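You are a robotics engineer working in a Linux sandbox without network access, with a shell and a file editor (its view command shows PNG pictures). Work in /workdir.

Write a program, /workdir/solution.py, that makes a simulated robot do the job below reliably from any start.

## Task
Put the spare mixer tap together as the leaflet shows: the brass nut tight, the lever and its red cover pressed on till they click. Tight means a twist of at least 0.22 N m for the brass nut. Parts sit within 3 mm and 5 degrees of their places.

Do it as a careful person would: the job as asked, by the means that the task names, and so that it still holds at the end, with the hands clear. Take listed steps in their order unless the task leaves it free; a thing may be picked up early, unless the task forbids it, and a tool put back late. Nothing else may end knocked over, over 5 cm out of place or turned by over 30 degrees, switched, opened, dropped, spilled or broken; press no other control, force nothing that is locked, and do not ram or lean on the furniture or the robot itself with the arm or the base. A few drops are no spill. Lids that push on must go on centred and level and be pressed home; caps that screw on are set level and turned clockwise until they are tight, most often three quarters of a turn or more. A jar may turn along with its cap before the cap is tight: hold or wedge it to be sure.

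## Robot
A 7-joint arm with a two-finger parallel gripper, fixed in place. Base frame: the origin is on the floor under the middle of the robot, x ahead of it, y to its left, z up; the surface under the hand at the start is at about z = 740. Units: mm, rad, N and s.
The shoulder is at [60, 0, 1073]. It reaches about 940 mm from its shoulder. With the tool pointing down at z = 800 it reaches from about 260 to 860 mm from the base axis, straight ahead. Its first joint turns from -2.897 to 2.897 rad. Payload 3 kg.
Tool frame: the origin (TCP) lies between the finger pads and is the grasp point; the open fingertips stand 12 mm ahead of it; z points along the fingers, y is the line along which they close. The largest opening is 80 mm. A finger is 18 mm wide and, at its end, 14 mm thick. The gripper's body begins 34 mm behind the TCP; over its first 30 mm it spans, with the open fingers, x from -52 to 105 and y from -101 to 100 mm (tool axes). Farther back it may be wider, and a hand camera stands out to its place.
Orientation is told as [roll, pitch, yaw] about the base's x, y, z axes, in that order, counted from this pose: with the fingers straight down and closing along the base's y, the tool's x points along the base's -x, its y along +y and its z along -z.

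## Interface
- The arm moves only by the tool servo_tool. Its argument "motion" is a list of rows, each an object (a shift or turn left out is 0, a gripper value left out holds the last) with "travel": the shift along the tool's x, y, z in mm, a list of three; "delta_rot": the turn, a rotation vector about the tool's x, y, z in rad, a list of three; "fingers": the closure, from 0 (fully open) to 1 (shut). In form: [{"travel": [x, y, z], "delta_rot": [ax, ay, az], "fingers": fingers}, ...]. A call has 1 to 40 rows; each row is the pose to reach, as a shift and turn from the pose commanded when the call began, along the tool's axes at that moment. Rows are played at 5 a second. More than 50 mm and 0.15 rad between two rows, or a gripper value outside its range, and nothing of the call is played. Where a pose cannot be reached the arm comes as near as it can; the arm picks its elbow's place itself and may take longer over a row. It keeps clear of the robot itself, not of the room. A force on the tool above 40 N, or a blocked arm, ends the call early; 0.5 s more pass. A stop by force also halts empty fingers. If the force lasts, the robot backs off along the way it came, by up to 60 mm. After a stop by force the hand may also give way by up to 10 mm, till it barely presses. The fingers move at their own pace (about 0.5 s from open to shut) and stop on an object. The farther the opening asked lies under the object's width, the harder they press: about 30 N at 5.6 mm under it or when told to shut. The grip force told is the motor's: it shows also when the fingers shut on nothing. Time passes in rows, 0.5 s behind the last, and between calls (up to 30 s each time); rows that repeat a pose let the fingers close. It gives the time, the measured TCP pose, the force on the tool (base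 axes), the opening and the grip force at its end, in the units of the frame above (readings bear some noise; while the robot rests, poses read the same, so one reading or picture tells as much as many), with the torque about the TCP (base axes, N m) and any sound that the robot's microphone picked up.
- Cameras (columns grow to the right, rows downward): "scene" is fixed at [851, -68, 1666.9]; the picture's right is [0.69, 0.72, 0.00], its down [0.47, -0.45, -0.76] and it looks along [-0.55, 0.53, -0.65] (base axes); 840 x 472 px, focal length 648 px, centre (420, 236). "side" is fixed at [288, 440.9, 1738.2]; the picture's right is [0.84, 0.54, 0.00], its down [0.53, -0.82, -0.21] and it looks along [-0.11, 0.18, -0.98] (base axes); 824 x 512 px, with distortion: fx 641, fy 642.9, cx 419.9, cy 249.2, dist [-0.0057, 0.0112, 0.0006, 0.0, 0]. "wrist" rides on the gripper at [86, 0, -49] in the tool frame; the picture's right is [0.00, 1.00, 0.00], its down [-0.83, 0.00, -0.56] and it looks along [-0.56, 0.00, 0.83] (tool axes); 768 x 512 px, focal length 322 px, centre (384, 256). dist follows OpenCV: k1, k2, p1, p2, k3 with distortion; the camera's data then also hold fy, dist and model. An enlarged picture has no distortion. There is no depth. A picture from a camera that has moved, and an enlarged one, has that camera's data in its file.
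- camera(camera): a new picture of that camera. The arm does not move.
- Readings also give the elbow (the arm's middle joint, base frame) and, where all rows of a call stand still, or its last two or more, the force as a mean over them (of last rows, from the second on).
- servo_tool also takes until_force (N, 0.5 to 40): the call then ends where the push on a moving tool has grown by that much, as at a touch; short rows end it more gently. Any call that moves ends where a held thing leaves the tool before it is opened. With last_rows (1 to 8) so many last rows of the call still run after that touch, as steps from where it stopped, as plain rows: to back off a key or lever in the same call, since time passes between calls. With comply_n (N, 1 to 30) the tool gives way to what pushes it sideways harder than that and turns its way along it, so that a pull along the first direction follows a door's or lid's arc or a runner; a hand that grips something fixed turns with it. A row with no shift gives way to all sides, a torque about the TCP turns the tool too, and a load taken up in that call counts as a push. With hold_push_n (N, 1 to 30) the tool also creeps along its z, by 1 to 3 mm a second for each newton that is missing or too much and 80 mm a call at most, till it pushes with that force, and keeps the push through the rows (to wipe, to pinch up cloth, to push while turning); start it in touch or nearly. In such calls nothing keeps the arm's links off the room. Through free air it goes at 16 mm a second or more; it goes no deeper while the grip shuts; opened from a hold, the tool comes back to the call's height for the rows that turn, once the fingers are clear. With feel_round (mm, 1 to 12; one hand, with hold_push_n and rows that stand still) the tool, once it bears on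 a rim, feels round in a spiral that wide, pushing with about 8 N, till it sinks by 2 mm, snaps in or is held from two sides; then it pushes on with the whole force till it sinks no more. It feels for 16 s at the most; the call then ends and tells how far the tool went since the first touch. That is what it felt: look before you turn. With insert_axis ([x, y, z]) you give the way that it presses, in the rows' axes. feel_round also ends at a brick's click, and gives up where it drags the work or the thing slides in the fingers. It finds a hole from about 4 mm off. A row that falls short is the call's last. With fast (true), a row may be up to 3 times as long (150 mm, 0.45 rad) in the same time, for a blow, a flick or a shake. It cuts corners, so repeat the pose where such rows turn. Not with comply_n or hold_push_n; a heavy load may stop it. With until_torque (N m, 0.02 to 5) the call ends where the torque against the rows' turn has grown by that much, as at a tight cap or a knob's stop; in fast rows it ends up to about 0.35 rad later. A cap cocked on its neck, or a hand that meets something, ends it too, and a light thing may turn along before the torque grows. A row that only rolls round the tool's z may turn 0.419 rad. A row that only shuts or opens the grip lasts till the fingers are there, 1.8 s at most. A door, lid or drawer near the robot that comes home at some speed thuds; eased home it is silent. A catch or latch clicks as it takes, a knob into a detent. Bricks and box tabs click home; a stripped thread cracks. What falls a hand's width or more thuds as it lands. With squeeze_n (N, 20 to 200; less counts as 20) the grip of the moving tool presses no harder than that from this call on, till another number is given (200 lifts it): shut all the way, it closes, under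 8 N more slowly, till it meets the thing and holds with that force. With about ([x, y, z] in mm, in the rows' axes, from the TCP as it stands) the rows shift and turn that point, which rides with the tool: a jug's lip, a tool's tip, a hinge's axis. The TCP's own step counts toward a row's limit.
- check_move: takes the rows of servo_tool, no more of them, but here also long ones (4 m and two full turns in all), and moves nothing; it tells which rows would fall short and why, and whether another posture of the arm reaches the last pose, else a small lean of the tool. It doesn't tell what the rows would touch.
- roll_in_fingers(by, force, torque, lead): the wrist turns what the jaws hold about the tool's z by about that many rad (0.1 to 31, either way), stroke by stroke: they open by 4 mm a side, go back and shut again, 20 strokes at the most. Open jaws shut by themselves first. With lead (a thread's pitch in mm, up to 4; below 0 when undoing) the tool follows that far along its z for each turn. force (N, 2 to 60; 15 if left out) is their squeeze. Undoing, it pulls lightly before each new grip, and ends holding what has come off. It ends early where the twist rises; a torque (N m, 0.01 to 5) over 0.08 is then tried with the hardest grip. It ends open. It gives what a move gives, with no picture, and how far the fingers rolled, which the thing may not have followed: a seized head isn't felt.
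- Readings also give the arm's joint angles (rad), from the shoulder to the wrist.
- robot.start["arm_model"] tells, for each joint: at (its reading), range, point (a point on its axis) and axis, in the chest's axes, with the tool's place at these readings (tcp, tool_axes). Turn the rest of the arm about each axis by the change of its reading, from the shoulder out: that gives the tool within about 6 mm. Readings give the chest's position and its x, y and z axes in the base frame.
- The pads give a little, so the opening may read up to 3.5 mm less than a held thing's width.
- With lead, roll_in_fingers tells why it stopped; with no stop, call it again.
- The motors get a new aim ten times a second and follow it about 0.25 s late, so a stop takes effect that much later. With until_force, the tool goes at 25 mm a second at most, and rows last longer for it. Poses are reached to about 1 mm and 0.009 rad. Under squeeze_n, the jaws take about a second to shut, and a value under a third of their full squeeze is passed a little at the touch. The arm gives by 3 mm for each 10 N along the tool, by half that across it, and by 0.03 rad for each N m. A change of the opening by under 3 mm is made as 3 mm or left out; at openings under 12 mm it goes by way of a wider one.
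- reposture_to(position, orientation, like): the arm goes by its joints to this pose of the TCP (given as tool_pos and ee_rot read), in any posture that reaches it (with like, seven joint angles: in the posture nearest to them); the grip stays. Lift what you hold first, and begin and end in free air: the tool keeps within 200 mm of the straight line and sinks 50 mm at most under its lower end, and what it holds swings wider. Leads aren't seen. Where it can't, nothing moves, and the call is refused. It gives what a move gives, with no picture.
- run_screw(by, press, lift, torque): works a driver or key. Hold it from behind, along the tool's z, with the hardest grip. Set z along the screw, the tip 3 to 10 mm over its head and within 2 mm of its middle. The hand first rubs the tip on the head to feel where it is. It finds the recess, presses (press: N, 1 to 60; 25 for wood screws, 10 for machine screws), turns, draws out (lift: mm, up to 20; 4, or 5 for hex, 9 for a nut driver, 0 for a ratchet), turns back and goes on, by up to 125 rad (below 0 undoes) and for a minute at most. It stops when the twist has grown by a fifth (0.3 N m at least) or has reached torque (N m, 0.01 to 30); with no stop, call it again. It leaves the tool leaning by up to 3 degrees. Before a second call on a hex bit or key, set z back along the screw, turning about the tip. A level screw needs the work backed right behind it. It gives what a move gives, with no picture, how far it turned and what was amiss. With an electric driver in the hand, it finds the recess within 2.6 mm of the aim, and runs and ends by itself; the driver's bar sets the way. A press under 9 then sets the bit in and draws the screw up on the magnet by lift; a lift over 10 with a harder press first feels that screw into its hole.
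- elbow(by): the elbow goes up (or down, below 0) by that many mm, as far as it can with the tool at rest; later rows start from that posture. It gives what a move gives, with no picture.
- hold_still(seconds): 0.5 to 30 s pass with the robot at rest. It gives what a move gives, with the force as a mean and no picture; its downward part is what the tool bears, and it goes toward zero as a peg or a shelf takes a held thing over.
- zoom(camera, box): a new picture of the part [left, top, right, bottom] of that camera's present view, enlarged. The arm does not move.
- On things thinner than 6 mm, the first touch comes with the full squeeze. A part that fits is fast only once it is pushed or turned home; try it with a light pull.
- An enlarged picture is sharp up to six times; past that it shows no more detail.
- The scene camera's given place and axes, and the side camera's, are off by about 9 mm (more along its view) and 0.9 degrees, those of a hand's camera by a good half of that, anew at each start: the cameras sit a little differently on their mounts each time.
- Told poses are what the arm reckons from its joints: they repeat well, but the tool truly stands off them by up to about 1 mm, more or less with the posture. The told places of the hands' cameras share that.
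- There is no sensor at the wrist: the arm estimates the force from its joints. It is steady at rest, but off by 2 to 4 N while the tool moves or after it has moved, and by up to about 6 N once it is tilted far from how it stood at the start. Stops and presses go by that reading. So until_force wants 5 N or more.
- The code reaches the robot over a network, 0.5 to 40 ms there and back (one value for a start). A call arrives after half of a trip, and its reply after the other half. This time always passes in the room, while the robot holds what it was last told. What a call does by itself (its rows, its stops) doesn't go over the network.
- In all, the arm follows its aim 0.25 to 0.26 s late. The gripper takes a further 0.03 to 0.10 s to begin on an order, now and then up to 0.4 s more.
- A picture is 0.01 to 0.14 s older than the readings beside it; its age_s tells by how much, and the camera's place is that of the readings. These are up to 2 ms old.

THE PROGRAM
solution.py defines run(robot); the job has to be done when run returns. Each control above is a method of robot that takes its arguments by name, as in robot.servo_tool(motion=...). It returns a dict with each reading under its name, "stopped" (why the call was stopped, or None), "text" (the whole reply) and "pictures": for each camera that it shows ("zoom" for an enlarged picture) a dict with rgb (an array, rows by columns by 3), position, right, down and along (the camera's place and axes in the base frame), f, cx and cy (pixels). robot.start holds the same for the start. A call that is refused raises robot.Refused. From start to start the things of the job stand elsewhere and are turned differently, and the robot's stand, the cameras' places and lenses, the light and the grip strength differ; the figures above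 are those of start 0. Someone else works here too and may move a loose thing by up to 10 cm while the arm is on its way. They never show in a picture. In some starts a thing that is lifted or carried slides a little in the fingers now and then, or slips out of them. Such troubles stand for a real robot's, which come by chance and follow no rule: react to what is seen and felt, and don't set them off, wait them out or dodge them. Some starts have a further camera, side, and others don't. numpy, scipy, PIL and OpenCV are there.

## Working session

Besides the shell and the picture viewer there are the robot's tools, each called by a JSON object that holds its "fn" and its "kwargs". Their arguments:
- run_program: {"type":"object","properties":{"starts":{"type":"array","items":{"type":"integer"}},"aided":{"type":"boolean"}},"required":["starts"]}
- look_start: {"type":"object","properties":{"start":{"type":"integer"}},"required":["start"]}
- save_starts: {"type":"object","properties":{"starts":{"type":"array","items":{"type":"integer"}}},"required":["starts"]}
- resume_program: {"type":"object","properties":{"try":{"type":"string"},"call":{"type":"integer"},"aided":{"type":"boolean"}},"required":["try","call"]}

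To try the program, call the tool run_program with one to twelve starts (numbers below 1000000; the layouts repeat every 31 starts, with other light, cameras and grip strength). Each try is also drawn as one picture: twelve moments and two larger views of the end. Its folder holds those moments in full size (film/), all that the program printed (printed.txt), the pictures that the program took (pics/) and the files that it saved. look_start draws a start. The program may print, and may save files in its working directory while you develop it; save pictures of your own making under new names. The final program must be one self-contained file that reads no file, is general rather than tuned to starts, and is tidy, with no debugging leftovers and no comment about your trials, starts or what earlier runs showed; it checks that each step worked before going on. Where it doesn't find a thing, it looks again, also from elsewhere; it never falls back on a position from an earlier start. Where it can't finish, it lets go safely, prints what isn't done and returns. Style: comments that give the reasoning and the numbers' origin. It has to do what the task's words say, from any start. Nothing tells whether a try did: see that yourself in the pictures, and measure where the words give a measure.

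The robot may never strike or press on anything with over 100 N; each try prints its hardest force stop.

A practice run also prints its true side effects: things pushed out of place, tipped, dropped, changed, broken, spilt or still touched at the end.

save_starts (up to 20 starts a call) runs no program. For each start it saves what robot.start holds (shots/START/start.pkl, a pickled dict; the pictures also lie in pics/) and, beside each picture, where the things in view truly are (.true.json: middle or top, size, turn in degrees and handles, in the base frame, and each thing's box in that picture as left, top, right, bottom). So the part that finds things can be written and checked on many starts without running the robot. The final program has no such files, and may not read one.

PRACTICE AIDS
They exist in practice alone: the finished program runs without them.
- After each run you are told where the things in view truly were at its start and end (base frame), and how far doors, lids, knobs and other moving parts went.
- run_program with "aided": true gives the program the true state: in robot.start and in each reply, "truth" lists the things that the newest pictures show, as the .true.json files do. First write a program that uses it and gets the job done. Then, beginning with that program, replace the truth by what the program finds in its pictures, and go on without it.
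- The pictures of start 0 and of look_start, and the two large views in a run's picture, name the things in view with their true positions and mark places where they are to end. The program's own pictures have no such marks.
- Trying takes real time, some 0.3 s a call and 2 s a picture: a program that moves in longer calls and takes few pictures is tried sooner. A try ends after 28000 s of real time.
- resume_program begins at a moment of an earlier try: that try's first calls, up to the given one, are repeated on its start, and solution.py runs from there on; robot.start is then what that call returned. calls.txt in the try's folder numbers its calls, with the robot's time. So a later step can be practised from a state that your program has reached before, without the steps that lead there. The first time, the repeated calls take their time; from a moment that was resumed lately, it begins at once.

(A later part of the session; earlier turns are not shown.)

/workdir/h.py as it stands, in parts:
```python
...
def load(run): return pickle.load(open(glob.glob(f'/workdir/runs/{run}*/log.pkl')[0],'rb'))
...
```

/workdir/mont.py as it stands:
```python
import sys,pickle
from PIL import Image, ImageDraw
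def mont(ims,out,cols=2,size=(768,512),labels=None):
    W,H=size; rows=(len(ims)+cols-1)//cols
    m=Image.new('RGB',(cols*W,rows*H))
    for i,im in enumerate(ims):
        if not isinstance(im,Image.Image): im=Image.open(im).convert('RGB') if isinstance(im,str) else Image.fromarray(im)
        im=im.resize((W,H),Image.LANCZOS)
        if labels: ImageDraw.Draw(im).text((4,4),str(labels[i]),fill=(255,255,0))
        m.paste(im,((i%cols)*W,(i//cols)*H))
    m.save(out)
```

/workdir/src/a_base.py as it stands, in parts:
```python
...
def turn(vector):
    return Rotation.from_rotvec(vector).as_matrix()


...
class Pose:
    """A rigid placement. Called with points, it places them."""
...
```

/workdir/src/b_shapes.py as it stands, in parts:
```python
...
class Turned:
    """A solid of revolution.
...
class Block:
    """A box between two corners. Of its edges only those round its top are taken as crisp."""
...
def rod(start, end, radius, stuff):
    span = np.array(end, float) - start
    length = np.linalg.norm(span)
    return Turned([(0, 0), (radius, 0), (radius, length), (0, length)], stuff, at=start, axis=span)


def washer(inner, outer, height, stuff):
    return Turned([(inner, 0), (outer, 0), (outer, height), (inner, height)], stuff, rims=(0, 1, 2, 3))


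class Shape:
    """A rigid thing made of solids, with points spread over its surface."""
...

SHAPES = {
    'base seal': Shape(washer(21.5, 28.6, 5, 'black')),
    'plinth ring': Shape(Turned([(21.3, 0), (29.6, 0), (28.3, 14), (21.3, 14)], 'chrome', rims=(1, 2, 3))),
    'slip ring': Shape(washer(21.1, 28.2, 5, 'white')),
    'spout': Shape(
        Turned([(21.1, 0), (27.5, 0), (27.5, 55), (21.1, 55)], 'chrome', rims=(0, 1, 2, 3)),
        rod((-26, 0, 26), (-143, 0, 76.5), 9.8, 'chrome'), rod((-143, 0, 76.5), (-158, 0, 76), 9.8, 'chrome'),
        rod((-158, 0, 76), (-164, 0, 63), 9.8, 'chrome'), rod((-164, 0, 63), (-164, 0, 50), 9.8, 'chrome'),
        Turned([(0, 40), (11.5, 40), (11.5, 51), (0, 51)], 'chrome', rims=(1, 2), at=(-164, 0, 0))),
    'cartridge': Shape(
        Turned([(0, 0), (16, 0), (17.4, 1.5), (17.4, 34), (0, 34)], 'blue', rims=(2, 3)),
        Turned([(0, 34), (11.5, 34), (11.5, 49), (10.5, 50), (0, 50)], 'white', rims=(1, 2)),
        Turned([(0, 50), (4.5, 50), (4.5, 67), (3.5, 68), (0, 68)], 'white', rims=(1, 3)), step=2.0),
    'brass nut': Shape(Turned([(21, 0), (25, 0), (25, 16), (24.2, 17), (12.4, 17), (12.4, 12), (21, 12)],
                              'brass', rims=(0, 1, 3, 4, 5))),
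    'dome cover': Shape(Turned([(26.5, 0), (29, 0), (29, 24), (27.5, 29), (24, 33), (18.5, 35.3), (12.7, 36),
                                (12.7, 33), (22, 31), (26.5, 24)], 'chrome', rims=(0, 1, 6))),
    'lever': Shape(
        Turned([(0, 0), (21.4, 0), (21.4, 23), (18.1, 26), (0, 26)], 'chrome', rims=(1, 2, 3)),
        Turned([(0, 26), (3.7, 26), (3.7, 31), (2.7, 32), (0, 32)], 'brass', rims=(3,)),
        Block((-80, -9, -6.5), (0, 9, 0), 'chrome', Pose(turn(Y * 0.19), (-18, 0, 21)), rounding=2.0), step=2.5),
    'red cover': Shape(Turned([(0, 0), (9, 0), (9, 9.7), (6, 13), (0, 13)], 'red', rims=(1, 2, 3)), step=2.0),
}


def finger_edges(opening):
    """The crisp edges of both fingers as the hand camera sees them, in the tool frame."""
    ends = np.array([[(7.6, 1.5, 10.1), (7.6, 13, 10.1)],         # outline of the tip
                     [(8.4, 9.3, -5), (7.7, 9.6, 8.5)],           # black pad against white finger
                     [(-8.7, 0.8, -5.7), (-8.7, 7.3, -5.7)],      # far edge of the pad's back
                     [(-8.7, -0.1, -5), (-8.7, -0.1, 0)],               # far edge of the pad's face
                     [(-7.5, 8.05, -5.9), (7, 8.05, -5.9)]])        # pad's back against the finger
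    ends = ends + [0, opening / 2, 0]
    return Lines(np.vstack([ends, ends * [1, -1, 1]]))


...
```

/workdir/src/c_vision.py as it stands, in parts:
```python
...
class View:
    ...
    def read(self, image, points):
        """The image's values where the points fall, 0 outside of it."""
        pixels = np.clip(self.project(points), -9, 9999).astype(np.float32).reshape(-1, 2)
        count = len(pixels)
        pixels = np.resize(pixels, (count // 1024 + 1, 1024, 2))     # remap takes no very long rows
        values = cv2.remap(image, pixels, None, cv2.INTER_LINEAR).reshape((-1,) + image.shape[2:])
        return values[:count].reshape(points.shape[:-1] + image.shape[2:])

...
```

```bash
cd /workdir && cat src/e_arm.py h.py exp/spy.py exp/e4.py
```

```text
# --------------------------------------------------------------------------------------------------- arm

SHOULDER = np.array([60.0, 0.0, 1073.0])


def bearing(place):
    return heading(place - SHOULDER)


def swing_of(pose):
    """The hand's turn against the arm's plane. Joint 7 allows -2.08 to 3.65 rad of it."""
    upright = turn_onto(pose.axis, -Z) @ pose.R
    return wrap(heading(-upright[:, 0]) - bearing(pose.t) - 0.785) + 0.785


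def hand_pose(place, swing=0.0, lean=(0, 0, 0)):
    return Pose(turn(lean) @ fingers_down(bearing(place) + swing), place)


def stretch(pose):
    """How far the wrist lies from the shoulder; the arm is straight at 719.

    By the arm model the wrist lies 207 behind the TCP and 88 off the tool's axis.
    """
    flange = pose.t - 207 * pose.axis - SHOULDER
    return float(np.linalg.norm(flange - 88 * unit(flange - (flange @ pose.axis) * pose.axis)))


def poses_between(start, goal, stride, spin):
    """Rows from one pose to another that speed up and slow down gently and keep joint 7 within its range."""
    swings = swing_of(start), swing_of(goal)
    leans = [turn_of(turn_onto(-Z, p.axis)) for p in (start, goal)]
    yaw = bearing(start.t) + swings[0]
    yaw_change = wrap(bearing(goal.t) - bearing(start.t)) + swings[1] - swings[0]
    rows = max(np.linalg.norm(goal.t - start.t) / stride,
               (abs(yaw_change) + np.linalg.norm(leans[1] - leans[0])) / spin)
    speeds = np.ones(int(np.ceil(rows + 1e-6)))
    if rows > 2:
        speeds = np.r_[0.4, speeds[1:], 0.6, 0.25]
    return [Pose(turn(leans[0] + s * (leans[1] - leans[0])) @ fingers_down(yaw + s * yaw_change),
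                 start.t + s * (goal.t - start.t)) for s in np.cumsum(speeds) / speeds.sum()]


class Arm:
    """The robot's calls, in terms of poses in the base frame."""

    def __init__(self, robot):
        self.robot = robot
        self.bias = np.zeros(3)         # the told TCP stands a little off the one that the camera's place gives
        self.mount = MOUNT
        self.bench = None
        self.note(robot.start)

    def note(self, reply):
        self.reply = reply
        self.tool = Pose(Rotation.from_euler('xyz', reply['ee_rot']).as_matrix() @ fingers_down(0),
                         reply['tool_pos'] + self.bias)
        self.opening = reply['gripper_width']
        self.force = np.array(reply['wrist_force'])
        self.stopped = reply['stopped']

    def play(self, poses, opening=None, **options):
        """Moves through the poses. True if nothing stopped the move."""
        grip = {} if opening is None else {'fingers': float(np.clip(1 - opening / 80, 0, 1))}
        while poses:
            steps = [self.tool.inv() @ p for p in poses[:40]]
            count = next((k for k, s in enumerate(steps) if np.linalg.norm(turn_of(s.R)) > 2.9), 40)
            rows = [dict(travel=s.t.tolist(), delta_rot=turn_of(s.R).tolist(), **grip) for s in steps[:count]]
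            self.note(self.robot.servo_tool(motion=rows, **options))
            if self.stopped:
                return False
            poses = poses[count:]
        return True

    def go(self, *goals, stride=45.0, spin=0.135, **options):
        poses = [self.tool]
        for goal in goals:
            poses += poses_between(poses[-1], goal, stride, spin)
        return self.play(poses[1:] + poses[-1:], **options)

    def shift(self, by, **options):
        return self.go(self.tool.shifted(np.array(by, float)), **options)

    def settle(self, goal, within=0.3):
        """Friction leaves the arm up to a millimetre short; a few small moves take that out."""
        for _ in range(4):
            if np.linalg.norm(goal.t - self.tool.t) < within and angle_between(goal.axis, self.tool.axis) < 0.004:
                return
            self.go(goal, stride=10)

    def grip(self, opening, rows=3, **options):
        self.play([self.tool] * rows, opening, **options)

    def look(self, box=None):
        """A view from the hand camera: all of it, or the box (left, top, right, bottom) enlarged."""
        if box is None:
            picture = self.robot.camera(camera='wrist')['pictures']['wrist']
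        else:
            picture = self.robot.zoom(camera='wrist', box=[int(round(b)) for b in box])['pictures']['zoom']
        view = View(picture, self.bench, self.mount, self.opening)
        self.bias = self.bias + view.tool.t - self.tool.t
        self.tool = view.tool
        return view

    def look_at(self, points, margin):
        """An enlarged view that holds the points with a margin in mm round them."""
        lens = self.robot.start['pictures']['wrist']
        size = np.array(lens['rgb'].shape[1::-1])
        q = (self.tool @ self.mount).inv()(points).reshape(-1, 3)
        depth = np.maximum(q[:, 2:], 30)
        low = np.clip(size / 2 + lens['f'] * ((q[:, :2] - margin) / depth).min(0), 0, size)
        high = np.clip(size / 2 + lens['f'] * ((q[:, :2] + margin) / depth).max(0), 0, size)
        half = size / 2 * np.clip(((high - low) / size).max(), 1 / 6, 1)       # sharp up to six times
        middle = np.clip((low + high) / 2, half, size - half)
        return self.look(np.r_[middle - half, middle + half])
import pickle,time,glob,json,sys,os
from mont import mont
for _f in sorted(glob.glob('/workdir/src/[a-k]_*.py')): exec(compile(open(_f).read(),_f,'exec'))
np.set_printoptions(suppress=True,precision=2,linewidth=200)
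def load(run): return pickle.load(open(glob.glob(f'/workdir/runs/{run}*/log.pkl')[0],'rb'))
def dots(im,uv,col=(0,255,0),r=12):
    for p in uv:
        if np.all(abs(p)<5000): cv2.circle(im,(int(round(p[0]*16)),int(round(p[1]*16))),r,col,-1,cv2.LINE_AA,4)
def overlay(view,items,im=None,gain=1):
    im=np.clip(view.rgb.astype(float)*gain,0,255).astype(np.uint8) if im is None else im
    for k,(shape,pose) in enumerate(items):
        c=gather(view,shape,pose,1.5,[it for j,it in enumerate(items) if j!=k])
        if len(c.points):
            m=c.matched(.45); uv=view.project(c.points); dots(im,uv[m>.4],(0,255,0)); dots(im,uv[m<=.4],(255,0,0))
    return im
def mount_from_dev(he):
    he=np.array(he,float); return MOUNT@Pose(turn(he[3:]).T,he[:3])
TN={'screw cover':'red cover','swivel spout':'spout','spare tap lever':'lever','tap cartridge':'cartridge'}
exec(open('/workdir/exp/spy.py').read())
def calls(run): return pickle.load(open(glob.glob(f'/workdir/runs/{run}*/log.pkl')[0],'rb'))
def pics(C): 
    out={}; w=80
    for n,(name,k,r) in enumerate(C):
        w=r.get('gripper_width',w)
        if name in('zoom','camera'): out[n]=dict(list(_unpack(r)['pictures'].values())[0],w=w,truth=r.get('truth'))
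    return out


import pickle, time, glob, copy
np.set_printoptions(suppress=True, precision=2, linewidth=200)
def _pack(r):
    r = dict(r); r['pictures'] = {k: dict(p, rgb=cv2.imencode('.png', p['rgb'], [cv2.IMWRITE_PNG_COMPRESSION, 1])[1]) for k, p in r.get('pictures', {}).items()}; return r
def _unpack(r):
    r = dict(r); r['pictures'] = {k: dict(p, rgb=cv2.imdecode(p['rgb'], 1)) for k, p in r['pictures'].items()}; return r
class ReplayOver(BaseException): pass
class Spy:
    """Logs calls; can replay the first `upto` calls of an earlier log."""
    def __init__(s, robot, replay=None, upto=0):
        s.r = robot; s.n = 0; s.quiet = False; s.upto = upto; s.Refused = robot.Refused if robot else KeyError
        s.old = pickle.load(open(glob.glob(f'/workdir/runs/{replay}*/log.pkl')[0], 'rb')) if replay else None
        s.start = _unpack(s.old[0][2]) if replay else robot.start
        s.log = [('start', {}, _pack(s.start))]; s.last = s.start
    def __getattr__(s, name):
        def call(**k):
            s.n += 1
            if s.n <= s.upto and s.n < len(s.old):
                if s.old[s.n][0] != name: print('REPLAY MISMATCH', s.n, name, s.old[s.n][0]); raise ReplayOver()
                s.log.append(s.old[s.n]); r = _unpack(s.old[s.n][2])
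            else:
                if s.r is None: raise ReplayOver()
                try: r = getattr(s.r, name)(**k)
                except s.Refused as e:
                    s.n -= 1; print('REFUSED', name, e); raise
                s.log.append((name, k, _pack(r)))
            s.last = r
            if s.quiet: return r
            if name in ('camera', 'zoom'): print(f'  [{s.n}] pic')
            elif name != 'check_move':
                known = ('clock','tool_pos','ee_rot','wrist_','gripper_','joint','elbow','chest')
                extra = ' | '.join(l for l in r['text'].split('\n') if not l.startswith(known + ('stops so far', 'mean force'))).replace("the force on the tool changed by as much as was asked; the commanded pose now lies on the row's line, as far along as the tool got", 'FORCE')
                o = ','.join(f'{a}={b}' for a, b in k.items() if a != 'motion')
                print(f"  [{s.n}] t{r['clock']} {len(k['motion']) if 'motion' in k else name} {o} {r['tool_pos']} {r['ee_rot']} F{r['wrist_force']} T{r['wrist_torque']} w{r['gripper_width']}/{r['gripper_force']} {extra}".replace(', ', ' '))
            else: print(f'  [{s.n}]', name, r['text'])
            return r
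        return call
    def save(s): pickle.dump(s.log, open('log.pkl', 'wb'))
TN = {'screw cover': 'red cover', 'swivel spout': 'spout', 'spare tap lever': 'lever', 'tap cartridge': 'cartridge'}

def run(robot):
    spy = Spy(robot); t0 = time.time()
    try:
        arm = Arm(spy)
        arm.bench = bench_colour(robot.start['pictures']['wrist']['rgb'])
        p = robot.start['pictures']['scene']
        post = post_candidates([View(p, bench_colour(p['rgb']))], [300, 300], 900)[0][0]
        views = []
        for az, r in ((28, 520), (20, 350), (0, 350), (0, 560), (-20, 350), (-28, 520)):
            arm.go(hand_pose(SHOULDER * [1, 1, 0] + level(bearing(post) + np.radians(az)) * (r + 86) + Z * (TABLE + 340)))
            spy.tag = 'survey'; views.append(arm.look([106, 0, 661, 370]))
        post = post_candidates(views, post, 90)[0][0]; print(post)
        for sw in (-1.6, 0, 1.6, 3.1):
            arm.go(hand_pose(post + Z * 175, sw))
            spy.tag = 'post'; arm.look_at(post + np.vstack([ring(12) * 60, ring(12) * 22 + Z * 115]), 8)
            if abs(sw) == 1.6:
                spy.tag = 'fingers'; arm.look([150, 330, 618, 510])
        for goal in (hand_pose(SHOULDER * [1, 1, 0] + level(bearing(post)) * 850 + Z * 1000, 3.1), hand_pose(post + Z * 200, 3.0)):
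            s = arm.tool.inv() @ goal
            r = spy.check_move(motion=[dict(travel=s.t.tolist(), delta_rot=turn_of(s.R).tolist())]); print({k: v for k, v in r.items() if k != 'text'})
    finally:
        spy.save(); print('real', time.time() - t0)
```

```bash
cd /workdir && cat exp/e6.py; cat tab.py; python tab.py 2>&1 | head -120
```

```text
REPLAY = ('007', 148)
def run(robot):
    spy = Spy(robot, *REPLAY); t0 = time.time()
    try: body(spy)
    finally:
        spy.save(); print('real', time.time() - t0); print(' \n' * 450)

def body(spy):
    arm = Arm(spy); arm.bench = bench_colour(spy.start['pictures']['wrist']['rgb'])
    post = np.array([618.6, -129.9, 740]); views = []
    for sw in (1.6, 0, -1.6):
        arm.go(hand_pose(post + Z * 175, sw))
        views.append(arm.look_at(post + np.vstack([ring(12) * 60, ring(12) * 22 + Z * 115]), 8))
    arm.mount, tap, q = calibrate(views, arm.look([150, 330, 618, 510]), standing(post, -1.571), MOUNT)
    print('tap', tap.t, tap.yaw, q); post = tap.t
    def truth():
        print('TRUTH', [(t['name'][:9], t['centre'], t['tilt'], t['yaw']) for t in spy.last.get('truth', []) if np.hypot(*(np.array(t['centre']) - post)[:2]) < 90])
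    def pick(name, place, yaw, height, opening=0, squeeze=40, part_yaw=0):
        shape = SHAPES[name]; R = fingers_down(yaw); place = np.array(place, float); print('=====', name)
        arm.go(Pose(arm.tool.R, [*arm.tool.t[:2], 950]), Pose(R, [*place[:2], 950]), Pose(R, place + Z * (height + 60)), opening=80)
        pose = standing(place, part_yaw)
        v = arm.look_at(pose(shape.points), 12); pose, q = fit([v], shape, pose, [4, 4, .5, 0, 0, .05 * (name in ('spout', 'lever'))]); print('fit', pose.t, pose.yaw, q)
        goal = Pose(R, pose.t + Z * height)
        arm.go(goal.shifted(Z * 15)); arm.go(goal, stride=5, until_force=8); arm.settle(goal, .5)
        arm.grip(opening, rows=6, squeeze_n=squeeze); held = arm.tool.inv() @ pose
        arm.shift(Z * 30, stride=10); arm.go(Pose(R, [*arm.tool.t[:2], 950]))
        return held
    def over(name, held, yaw, top):
        shape = SHAPES[name]
        goal = Pose(fingers_down(yaw), post + Z * (top + 12 + held.t[2])); arm.go(Pose(goal.R, [*goal.t[:2], 950]), goal)
        v = arm.look_at((arm.tool @ held)(shape.points[np.linalg.norm(shape.points[:, :2], axis=1) < 70]), 10)
        pose, q = fit([v], shape, arm.tool @ held, [2, .3, .7, .01, .05, .02 * (name in ('spout', 'lever'))], axes=arm.tool.R, reach=5)
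        new = arm.tool.inv() @ pose; print('held', held.t, '->', new.t, turn_of(new.R @ held.R.T) * 57.3, q)
        want = Pose(turn_onto(pose.axis, Z) @ pose.R, post + Z * (top + 4)) @ new.inv()
        arm.go(want, stride=5); arm.settle(want); return want
    def show():
        arm.go(Pose(arm.tool.R, post + Z * 200), opening=80); arm.look_at(post + np.vstack([ring(12) * 35, ring(12) * 30 + Z * 150]), 8); truth()
    def drop(name, held, depth):
        want = over(name, held, bearing(post), 115)
        arm.go(want.shifted(-Z * 12), stride=1.5, until_force=6)
        if not arm.stopped: arm.go(want.shifted(-Z * (4 + depth)), stride=5, until_force=6)
        arm.grip(75); show()
    rail = np.radians(-12)
    drop('base seal', pick('base seal', [478, 79, 760], rail + np.pi / 2, 12.6, 55, 200), 40)
    drop('plinth ring', pick('plinth ring', [659, -356, 740], -.5, 15), 44)
    drop('slip ring', pick('slip ring', [566, 61, 760], rail + np.pi / 2, 12.6, 0, 20), 40)
    yaw = np.radians(168); hub = np.array([568, 152, 752]) + level(yaw) * 73.5
    held = pick('spout', hub, yaw + np.pi, 48, 0, 200, yaw)
    want = over('spout', held, tap.yaw + np.pi, 115)
    arm.go(want.shifted(-Z * 14), stride=1.5, until_force=8)
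    if not arm.stopped: arm.go(want.shifted(-Z * 84), stride=5, until_force=8)
    arm.grip(75); show()
    drop('slip ring', pick('slip ring', [654, 42, 760], rail + np.pi / 2, 12.6, 0, 20), 20)
    held = pick('cartridge', [414, -131, 740], -.3, 48, 0, 40)
    want = over('cartridge', held, bearing(post), 115)
    arm.go(want.shifted(-Z * 14), stride=1.5, until_force=6)
    if not arm.stopped: arm.go(want.shifted(-Z * 44), stride=4, until_force=6)
    arm.grip(75); show()
    held = pick('brass nut', [591, -271, 740], -.4, 17, 0, 40)
    want = over('brass nut', held, bearing(post) + 1.5, 155)
    arm.go(want.shifted(-Z * 60), stride=2, until_force=6)
    arm.look([234, 312, 534, 512]); truth()
    print('@@@@')
    for k in range(3):
        r = spy.roll_in_fingers(by=14, force=20, torque=0.3, lead=1.5); arm.note(r); print({a: b for a, b in r.items() if a not in ('text', 'truth', 'pictures', 'elbow', 'chest axes', 'chest position')})
        arm.look([234, 312, 534, 512]); print([t for t in spy.last['truth'] if 'nut' in t['name']])
        if 'twist' in r['text'] or 'tight' in r['text']: break
    arm.grip(70); arm.shift(Z * 70); show()
    held = pick('dome cover', [508, -83, 740], -.3, 26, 0, 200)
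    want = over('dome cover', held, bearing(post), 155)
    arm.go(want.shifted(-Z * 70), stride=3, until_force=6); arm.grip(75); show()
    yaw = np.radians(-101); hub = np.array([441, -343, 740]) + level(yaw) * 38
    held = pick('lever', hub, yaw + np.pi, 20, 0, 200, yaw)
    want = over('lever', held, tap.yaw + np.pi, 155)
    arm.go(want.shifted(-Z * 40), stride=1.5, until_force=6); arm.look([234, 312, 534, 512]); truth()
    for f in (10, 15, 20, 28):
        arm.go(arm.tool.shifted(-Z * 14), stride=1, until_force=f)
        if 'click' in arm.reply['text']: break
    arm.grip(70); show()
    held = pick('red cover', [535, -207, 740], -.3, 14, 0, 200)
    want = over('red cover', held, bearing(post), 175)
    arm.go(want.shifted(-Z * 25), stride=1, until_force=5); arm.look([234, 312, 534, 512]); truth()
    for f in (10, 15, 20, 28):
        arm.go(arm.tool.shifted(-Z * 14), stride=1, until_force=f)
        if 'click' in arm.reply['text']: break
    arm.grip(50); arm.go(Pose(arm.tool.R, post + Z * 230), opening=80); arm.look_at(post + np.vstack([ring(12) * 35, ring(12) * 30 + Z * 180]), 8); truth()
    R = fingers_down(rail); at = np.array([477.8, 79.6, 760])
    arm.go(Pose(R, [*at[:2], 970]), Pose(R, at + Z * 30))
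    for w in (55, 54, 53, 52, 50):
        arm.go(Pose(R, at + Z * 8), stride=8, until_force=8); arm.grip(w, rows=5); arm.shift(Z * 10, stride=5); arm.look([234, 290, 534, 490])
        print('SEAL', w, [t for t in spy.last['truth'] if 'seal' in t['name']]); arm.shift(-Z * 10, stride=5); arm.grip(70)
    arm.shift(Z * 100)
import pickle,json,glob,sys
import numpy as np
for s in range(16):
    st=pickle.load(open(f'shots/{s}/start.pkl','rb'))
    th={}
    for f in glob.glob(f'shots/{s}/pics/*.true.json'):
        for t in json.load(open(f))['things']:
            th[(t['name'],tuple(t['centre']))]=t
    print('==',s,list(st['pictures']),st['tool_pos'],st['ee_rot'],'scene',np.round(st['pictures']['scene']['position']), 'chest',st['chest position'], 'wf',st['pictures']['wrist']['f'],st['pictures']['wrist'].get('dist'))
    o=[]
    for (n,c),t in sorted(th.items()):
        if n in('swivel spout','tap parts board','cutlery pot'):
            o.append(f"{n.split()[-1]} {[int(x) for x in c]} y{t['yaw']:.0f} t{t['tilt']} z{t['foot_top_z']}")
        elif n in ('brass nut','dome cover','plinth ring','screw cover','spare tap lever','tap cartridge','base seal','slip ring'):
            o.append(f"{n.split()[0] if n!='tap cartridge' else 'cart'} {[int(x) for x in c]}"+(f" TILT{t['tilt']}" if t['tilt'] else '')+(f" y{t['yaw']:.0f}" if 'lever' in n else ''))
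        elif n!='rail knob': o.append(n)
    print('   ','; '.join(o))
print(st.keys()); print(st['pictures']['wrist'].keys())
== 0 ['scene', 'wrist', 'side'] [-49.6, 376.6, 1080.2] [-0.002, 0.0, -0.002] scene [ 851.  -68. 1667.] chest [-0.1, -0.1, 1073.1] wf 321.9 None
    base [57, 570, 762]; brass [212, 482, 748]; pot [-175, 673, 787] y0 t0 z[740.0, 835.0]; dome [375, 662, 758]; plinth [447, 564, 747]; screw [343, 595, 746]; slip [47, 750, 762]; slip [52, 660, 762]; spare [368, 798, 758] y177; spout [202, 659, 775] y82 t11 z[711.0, 839.0]; cart [468, 688, 774]; board [7, 658, 766] y3 t0 z[740.0, 792.0]
== 1 ['scene', 'wrist', 'side'] [202.5, 368.9, 1077.0] [-0.002, 0.0, -0.002] scene [ 717.  320. 1534.] chest [-0.2, 0.1, 1073.0] wf 321.9 None
    base [25, 580, 762]; brass [158, 723, 748]; dome [276, 702, 758]; plinth [135, 499, 747]; screw [230, 783, 746]; slip [9, 759, 762]; slip [17, 670, 762]; spare [405, 734, 758] y-143; spout [-139, 532, 760] y121 t90 z[722.0, 798.0]; cart [433, 586, 774]
== 2 ['scene', 'wrist', 'side'] [341.9, 443.2, 1037.9] [0.0, 0.0, 0.0] scene [-347.  147. 1492.] chest [0.0, -0.1, 1072.9] wf 321.9 None
    base [38, 625, 762]; brass [152, 561, 748]; dome [435, 620, 758]; plinth [166, 794, 747]; screw [321, 739, 746]; slip [-19, 795, 762]; slip [10, 710, 762]; spare [427, 729, 758] y-125; spout [-131, 570, 760] y125 t90 z[722.0, 798.0]; cart [336, 553, 774]
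== 3 ['scene', 'wrist', 'side'] [395.8, 280.7, 1052.1] [0.0, 0.0, 0.0] scene [  80. -944. 1641.] chest [0.0, 0.1, 1072.9] wf 321.9 None
    base [478, 79, 762]; brass [591, -271, 748]; pot [673, 275, 787] y-90 t0 z[740.0, 835.0]; dome [508, -83, 758]; plinth [659, -356, 747]; rack base; screw [535, -207, 746]; slip [566, 61, 762]; slip [654, 42, 762]; spare [441, -343, 758] y-101; spout [568, 152, 797] y168 t0 z[752.0, 842.0]; cart [414, -131, 774]; board [575, 105, 766] y-102 t0 z[740.0, 792.0]
== 4 ['scene', 'wrist', 'side'] [382.4, -2.6, 1104.0] [0.004, 0.0, 0.002] scene [ 171.  505. 1438.] chest [0.1, -0.1, 1073.1] wf 321.9 None
    base [544, 182, 762]; brass [783, 21, 748]; dome [556, -71, 758]; plinth [834, -87, 747]; screw [483, -172, 746]; slip [632, 201, 762]; slip [720, 220, 762]; spare [686, -210, 758] y60; spout [467, 160, 771] y98 t15 z[701.0, 841.0]; cart [782, -188, 774]
== 5 ['scene', 'wrist', 'side'] [-192.1, 362.8, 1139.4] [0.0, 0.0, 0.0] scene [-279.  326. 1687.] chest [0.1, -0.2, 1073.0] wf 321.9 None
    base [38, 566, 762]; brass [287, 784, 748]; dome [448, 587, 758]; plinth [431, 748, 747]; screw [372, 705, 746]; slip [19, 745, 762]; slip [28, 655, 762]; spare [262, 704, 758] y11; spout [232, 473, 771] y171 t15 z[701.0, 841.0]; cart [518, 614, 774]
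== 6 ['scene', 'wrist', 'side'] [288.2, 480.3, 1112.4] [0.002, -0.002, 0.0] scene [ 843.  -34. 1390.] chest [-0.1, -0.0, 1073.0] wf 321.9 None
    base [83, 575, 762]; brass [213, 727, 748]; dome [329, 371, 758]; plinth [306, 482, 747]; screw [526, 713, 746]; slip [89, 665, 762]; slip [96, 754, 762]; spare [435, 588, 758] y7; spout [296, 476, 771] y172 t15 z[701.0, 841.0]; cart [416, 721, 774]
== 7 ['scene', 'wrist', 'side'] [369.4, 386.9, 1082.7] [-0.002, 0.002, 0.0] scene [-183.  680. 1519.] chest [0.1, -0.1, 1073.0] wf 321.9 None
    base [310, 495, 762]; brass [580, 565, 748]; dome [650, 454, 758]; plinth [724, 373, 747]; screw [772, 465, 746]; slip [358, 571, 762]; slip [406, 647, 762]; spare [568, 352, 758] y116; spout [246, 581, 786] y76 t12 z[721.0, 852.0]; cart [562, 193, 774]; board [320, 595, 766] y-32 t0 z[740.0, 792.0]
== 8 ['scene', 'wrist', 'side'] [-70.0, 415.6, 1087.3] [0.0, 0.0, 0.0] scene [ 573.  374. 1621.] chest [-0.1, 0.0, 1072.9] wf 321.9 None
    base [57, 564, 762]; brass [302, 733, 748]; dome [386, 530, 758]; plinth [188, 516, 747]; screw [292, 795, 746]; slip [35, 743, 762]; slip [46, 654, 762]; spare [270, 534, 758] y92; spout [-120, 689, 773] y-85 t25 z[696.0, 849.0]; cart [389, 628, 774]; board [1, 648, 766] y7 t0 z[740.0, 792.0]
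== 9 ['scene', 'wrist', 'side'] [228.7, 479.0, 1072.5] [0.003, -0.004, 0.004] scene [-259.  295. 1599.] chest [-0.1, -0.1, 1073.0] wf 321.9 None
    base [26, 540, 762]; brass [200, 472, 748]; dome [258, 765, 758]; plinth [355, 762, 747]; screw [540, 727, 746]; slip [37, 629, 762]; slip [48, 719, 762]; spare [459, 633, 758] y97; spout [-54, 624, 797] y-97 t0 z[752.0, 842.0]; cart [147, 704, 774]; board [-8, 635, 766] y-7 t0 z[740.0, 792.0]
== 10 ['scene', 'wrist', 'side'] [153.3, 348.2, 1039.8] [0.0, 0.0, 0.0] scene [ 821.  138. 1380.] chest [-0.1, 0.0, 1072.8] wf 321.9 None
    base [96, 583, 762]; brass [601, 563, 748]; dome [381, 735, 758]; plinth [479, 674, 747]; screw [201, 837, 746]; slip [110, 672, 762]; slip [123, 761, 762]; spare [254, 539, 758] y-43; spout [-20, 625, 779] y74 t20 z[701.0, 857.0]; cart [273, 832, 774]; board [65, 679, 766] y-9 t0 z[740.0, 792.0]
== 11 ['scene', 'wrist', 'side'] [290.4, 468.9, 1066.7] [0.0, 0.0, 0.0] scene [ 558. -386. 1411.] chest [0.1, -0.2, 1073.0] wf 321.9 None
    base [351, 474, 762]; brass [492, 271, 748]; pot [281, 741, 787] y-45 t0 z[740.0, 835.0]; dome [646, 356, 758]; plinth [795, 196, 747]; screw [606, 461, 746]; slip [418, 534, 762]; slip [485, 594, 762]; spare [742, 317, 758] y62; spout [293, 601, 779] y29 t20 z[701.0, 857.0]; cart [412, 327, 774]; board [388, 568, 766] y-48 t0 z[740.0, 792.0]
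== 12 ['scene', 'wrist', 'side'] [-85.2, 440.9, 1136.3] [0.002, 0.0, -0.002] scene [ 913.  -43. 1702.] chest [0.2, 0.0, 1073.1] wf 321.9 None
    base [-2, 526, 762]; brass [335, 606, 748]; pot [-225, 673, 787] y0 t0 z[740.0, 835.0]; dome [486, 595, 758]; plinth [332, 434, 747]; screw [324, 777, 746]; slip [11, 615, 762]; slip [24, 704, 762]; spare [181, 508, 758] y16; spout [-155, 545, 760] y122 t90 z[722.0, 798.0]; cart [242, 730, 774]; board [-34, 621, 766] y-8 t0 z[740.0, 792.0]
== 13 ['scene', 'wrist', 'side'] [79.4, 374.0, 1078.5] [0.0, 0.0, 0.0] scene [ 716. -111. 1607.] chest [-0.2, 0.1, 1073.0] wf 321.9 None
    base [285, 604, 762]; brass [553, 573, 748]; dome [408, 335, 758]; plinth [591, 466, 747]; screw [432, 260, 746]; slip [358, 656, 762]; slip [432, 708, 762]; spare [752, 358, 758] y-5; spout [300, 847, 760] y-135 t90 z[722.0, 798.0]; cart [690, 270, 774]
== 14 ['scene', 'wrist', 'side'] [356.3, 144.4, 1079.3] [0.0, 0.002, 0.0] scene [ 333.  670. 1478.] chest [0.2, 0.2, 1073.2] wf 321.9 None
    base [565, 104, 762]; brass [693, -292, 748]; dome [751, -1, 758]; plinth [732, -129, 747]; screw [511, -120, 746]; slip [655, 100, 762]; slip [745, 95, 762]; spare [902, -251, 758] y153; spout [699, 236, 779] y-145 t20 z[701.0, 857.0]; cart [603, -301, 774]; board [657, 145, 766] y-93 t0 z[740.0, 792.0]
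== 15 ['scene', 'wrist', 'side'] [311.2, 465.3, 1108.7] [0.0, 0.0, 0.0] scene [ 806. -542. 1775.] chest [0.1, -0.1, 1072.9] wf 321.9 None
    base [433, 482, 762]; brass [719, 378, 748]; pot [317, 706, 787] y-45 t0 z[740.0, 835.0]; dome [611, 133, 758]; plinth [699, 257, 747]; screw [721, 465, 746]; slip [494, 548, 762]; slip [556, 614, 762]; spare [842, 205, 758] y52; spout [428, 331, 771] y-65 t15 z[701.0, 841.0]; cart [632, 471, 774]; board [461, 579, 766] y-43 t0 z[740.0, 792.0]
dict_keys(['stopped', 'text', 'clock', 'tool_pos', 'ee_rot', 'wrist_force', 'wrist_torque', 'gripper_width', 'gripper_force', 'joint angles', 'elbow', 'chest position', 'chest axes', 'pictures', 'arm_model'])
dict_keys(['position', 'right', 'down', 'along', 'f', 'cx', 'cy', 'age_s', 'rgb'])
```

View /workdir/start0/pics/000_scene.png

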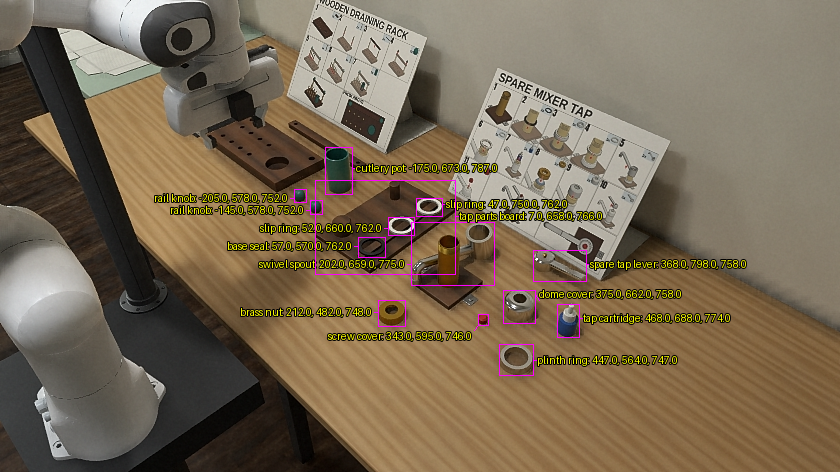

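```bash
cd /workdir && python - <<'E'
import re
s=open('src/b_shapes.py').read()
a=s.index("SHAPES = {"); b=s.index("def finger_edges")
s=s[:a]+'''SHAPES = {
    'base seal': Shape(washer(21.3, 28.45, 5, 'black')),
    'plinth ring': Shape(Turned([(21.3, 0), (29.8, 0), (28.1, 13.7), (21.3, 13.7)], 'chrome', rims=(1, 2, 3))),
    'slip ring': Shape(washer(21.1, 28.1, 5, 'white')),
    'spout': Shape(
        Turned([(21.1, 0), (27.5, 0), (27.5, 55), (21.1, 55)], 'chrome', rims=(0, 1, 2, 3)),
        rod((-26, 0, 26), (-143, 0, 76.5), 9.8, 'chrome'), rod((-143, 0, 76.5), (-158, 0, 76), 9.8, 'chrome'),
        rod((-158, 0, 76), (-164, 0, 63), 9.8, 'chrome'), rod((-164, 0, 63), (-164, 0, 50), 9.8, 'chrome'),
        Turned([(0, 40), (11.5, 40), (11.5, 51), (0, 51)], 'chrome', rims=(1, 2), at=(-164, 0, 0))),
    'cartridge': Shape(
        Turned([(0, 0), (16.5, 0), (17.4, 0.9), (17.4, 33.7), (0, 33.7)], 'blue', rims=(2, 3)),
        Turned([(0, 33.7), (11.55, 33.7), (11.55, 48.8), (10.5, 49.8), (0, 49.8)], 'white', rims=(1, 2)),
        Turned([(0, 49.8), (4.5, 49.8), (4.5, 66.8), (3.5, 67.8), (0, 67.8)], 'white', rims=(1, 3)), step=2.0),
    'brass nut': Shape(Turned([(21, 0), (24.85, 0), (24.85, 16), (24.2, 16.8), (12.25, 16.8), (12.25, 11.6),
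                               (21, 11.6)], 'brass', rims=(0, 1, 3, 4, 5))),
    'dome cover': Shape(Turned([(26.5, 0), (28.7, 0), (28.7, 24), (27.3, 29), (24, 33), (18.5, 35.3), (12.7, 36.1),
                                (12.7, 33.8), (22, 31), (26.5, 24)], 'chrome', rims=(0, 1, 6))),
    'lever': Shape(
        Turned([(0, 0), (22, 0), (21, 22), (18, 25), (0, 25)], 'chrome', rims=(1, 2, 3)),
        Turned([(0, 25), (3.8, 25), (3.8, 30), (2.8, 31), (0, 31)], 'brass', rims=(3,)),
        Block((-80, -8.9, -6.5), (0, 8.9, 0), 'chrome', Pose(turn(Y * 0.18), (-18, 0, 20.8)), rounding=2.0), step=2.5),
    'red cover': Shape(Turned([(0, 0), (8.9, 0), (8.9, 9.8), (6, 13), (0, 13)], 'red', rims=(1, 2, 3)), step=2.0),
}


'''+s[b:]
open('src/b_shapes.py','w').write(s)
E
cat refine.py | head -60; cat mont.py; python - <<'E'
exec(open('/workdir/h.py').read())
L=load('006_start0')
for x in L[:12]:
    print(type(x), len(x), x[0] if not isinstance(x,dict) else x.keys())
E
```

```text
exec(open('h.py').read())
def refine(make,G,obs,sig=1.0,rounds=(1.5,1.2,1,.8,.8)):
    """obs: list of [view,pose,spread,axes]"""
    names=list(G); g0=np.array(list(G.values()),float); g=g0.copy(); n=len(g)
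    base=[o[1] for o in obs]
    sh=make(dict(zip(names,g)))
    for o in obs: o[1]=fit([o[0]],sh,o[1],o[2],axes=o[3],reach=5)[0]
    for reach in rounds:
        sh=make(dict(zip(names,g))); shs=[make(dict(zip(names,g+.004*(np.arange(n)==i)))) for i in range(n)]
        N=n+6*len(obs); H=np.zeros((N,N)); b=np.zeros(N); H[:n,:n]=np.eye(n)/sig**2; b[:n]=(g0-g)/sig**2; Q=[]
        for k,(v,p,sp,ax) in enumerate(obs):
            eye=p.inv()(v.camera.t); raw=lambda s:[np.vstack(x) for x in zip(*[q.edges(eye,Z@p.R,1.2) for q in s.solids])]
            P,A=raw(sh); ok=~sh.hides(P,eye)&v.shows(p(P)); c=Clues(v,p(P[ok]),A[ok]@p.R.T,reach)
            J=[]
            for s in shs:
                P2=raw(s)[0]; J.append((((P2-P)[ok]@p.R.T)*c.across).sum(1)/.004 if len(P2)==len(P) else np.zeros(ok.sum()))
            J=np.array(J).T; J[abs(J)>5]=0
            W=np.kron(np.eye(2),ax); J=np.c_[J,c.by_thing(p.t)@W]; wh,we=c.peaks(); pull=we*np.exp(-.5*(wh/(reach*.3))**2); pull/=pull.sum(1,keepdims=True)+.3
            idx=np.r_[:n,n+6*k:n+6*k+6]; s2=.3/(reach*.3)**2
            H[np.ix_(idx,idx)]+=J.T@(J*pull.sum(1)[:,None])*s2; b[idx]+=J.T@(pull*wh).sum(1)*s2
            sp=np.maximum(sp,[.01]*3+[1e-4]*3); off=W.T@np.r_[p.t-base[k].t,turn_of(p.R@base[k].R.T)]
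            H[idx[n:],idx[n:]]+=1/sp**2; b[idx[n:]]-=off/sp**2; Q.append(c.matched(.3).mean())
        d=np.linalg.solve(H,b); g+=d[:n]
        for k,o in enumerate(obs): o[1]=o[1].twisted(np.kron(np.eye(2),o[3])@d[n+6*k:n+6*k+6])
    print({a:round(float(x),2) for a,x in zip(names,g)}); print('   q',np.round(Q,2))
    for k,o in enumerate(obs): print('   ',o[3].T@(o[1].t-base[k].t),o[3].T@turn_of(o[1].R@base[k].R.T)*57.3)
    sh=make(dict(zip(names,g))); return [overlay(o[0],[(sh,o[1])]) for o in obs]
C=calls('008'); P=pics(C); bench=bench_colour(_unpack(C[0][2])['pictures']['wrist']['rgb']); m8=Pose(*pickle.load(open('m8.pkl','rb')))
m9=MOUNT@Pose(turn(np.array([1.13,-3.75,4.24])/1000),[.08,.35,13.02]); m0=MOUNT@Pose(turn(np.array([2,1,10])/1000),[-1.7,.25,5.9])
L3,L4,L5=load('003'),load('004'),load('005')
V8=lambda k:View(P[k],bench,m8,P[k]['w']); V9=lambda d:View(d,bench,m9,d['w'] or 80); V0=lambda d:View(d,bench,m0,80)
def on(v,at,yaw=None,sz=.4): return [v,standing(at,yaw or 0),np.array([3,3,sz,0,0,.03*(yaw is not None)]),np.eye(3)]
def held(v,h,yaw=None,tilt=.03): return [v,Pose(v.tool.R@np.diag([-1.,1,-1])@turn(Z*(yaw or 0)),v.tool([0,0,h])),np.array([2,.3,.5,.005,tilt,.02*(yaw is not None)]),v.tool.R]
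import sys,pickle
from PIL import Image, ImageDraw
def mont(ims,out,cols=2,size=(768,512),labels=None):
    W,H=size; rows=(len(ims)+cols-1)//cols
    m=Image.new('RGB',(cols*W,rows*H))
    for i,im in enumerate(ims):
        if not isinstance(im,Image.Image): im=Image.open(im).convert('RGB') if isinstance(im,str) else Image.fromarray(im)
        im=im.resize((W,H),Image.LANCZOS)
        if labels: ImageDraw.Draw(im).text((4,4),str(labels[i]),fill=(255,255,0))
        m.paste(im,((i%cols)*W,(i//cols)*H))
    m.save(out)
<class 'dict'> 16 dict_keys(['position', 'right', 'down', 'along', 'f', 'cx', 'cy', 'age_s', 'rgb', 'tag', 'w', 'truth', 'n', 'cam', 'pos', 'rot'])
<class 'dict'> 16 dict_keys(['position', 'right', 'down', 'along', 'f', 'cx', 'cy', 'age_s', 'rgb', 'tag', 'w', 'truth', 'n', 'cam', 'pos', 'rot'])
<class 'dict'> 16 dict_keys(['position', 'right', 'down', 'along', 'f', 'cx', 'cy', 'age_s', 'rgb', 'tag', 'w', 'truth', 'n', 'cam', 'pos', 'rot'])
<class 'dict'> 16 dict_keys(['position', 'right', 'down', 'along', 'f', 'cx', 'cy', 'age_s', 'rgb', 'tag', 'w', 'truth', 'n', 'cam', 'pos', 'rot'])
<class 'dict'> 16 dict_keys(['position', 'right', 'down', 'along', 'f', 'cx', 'cy', 'age_s', 'rgb', 'tag', 'w', 'truth', 'n', 'cam', 'pos', 'rot'])
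<class 'dict'> 16 dict_keys(['position', 'right', 'down', 'along', 'f', 'cx', 'cy', 'age_s', 'rgb', 'tag', 'w', 'truth', 'n', 'cam', 'pos', 'rot'])
<class 'dict'> 16 dict_keys(['position', 'right', 'down', 'along', 'f', 'cx', 'cy', 'age_s', 'rgb', 'tag', 'w', 'truth', 'n', 'cam', 'pos', 'rot'])
<class 'dict'> 16 dict_keys(['position', 'right', 'down', 'along', 'f', 'cx', 'cy', 'age_s', 'rgb', 'tag', 'w', 'truth', 'n', 'cam', 'pos', 'rot'])
<class 'dict'> 16 dict_keys(['position', 'right', 'down', 'along', 'f', 'cx', 'cy', 'age_s', 'rgb', 'tag', 'w', 'truth', 'n', 'cam', 'pos', 'rot'])
<class 'dict'> 16 dict_keys(['position', 'right', 'down', 'along', 'f', 'cx', 'cy', 'age_s', 'rgb', 'tag', 'w', 'truth', 'n', 'cam', 'pos', 'rot'])
<class 'dict'> 16 dict_keys(['position', 'right', 'down', 'along', 'f', 'cx', 'cy', 'age_s', 'rgb', 'tag', 'w', 'truth', 'n', 'cam', 'pos', 'rot'])
<class 'dict'> 16 dict_keys(['position', 'right', 'down', 'along', 'f', 'cx', 'cy', 'age_s', 'rgb', 'tag', 'w', 'truth', 'n', 'cam', 'pos', 'rot'])
```

```bash
cd /workdir && python - <<'E'
exec(open('/workdir/h.py').read())
L=load('006_start1')
mont([d['rgb'] for d in L if d['tag']=='survey'],'/tmp/m.png',cols=2,size=(768,512))
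E
```

```text
(no output)
```

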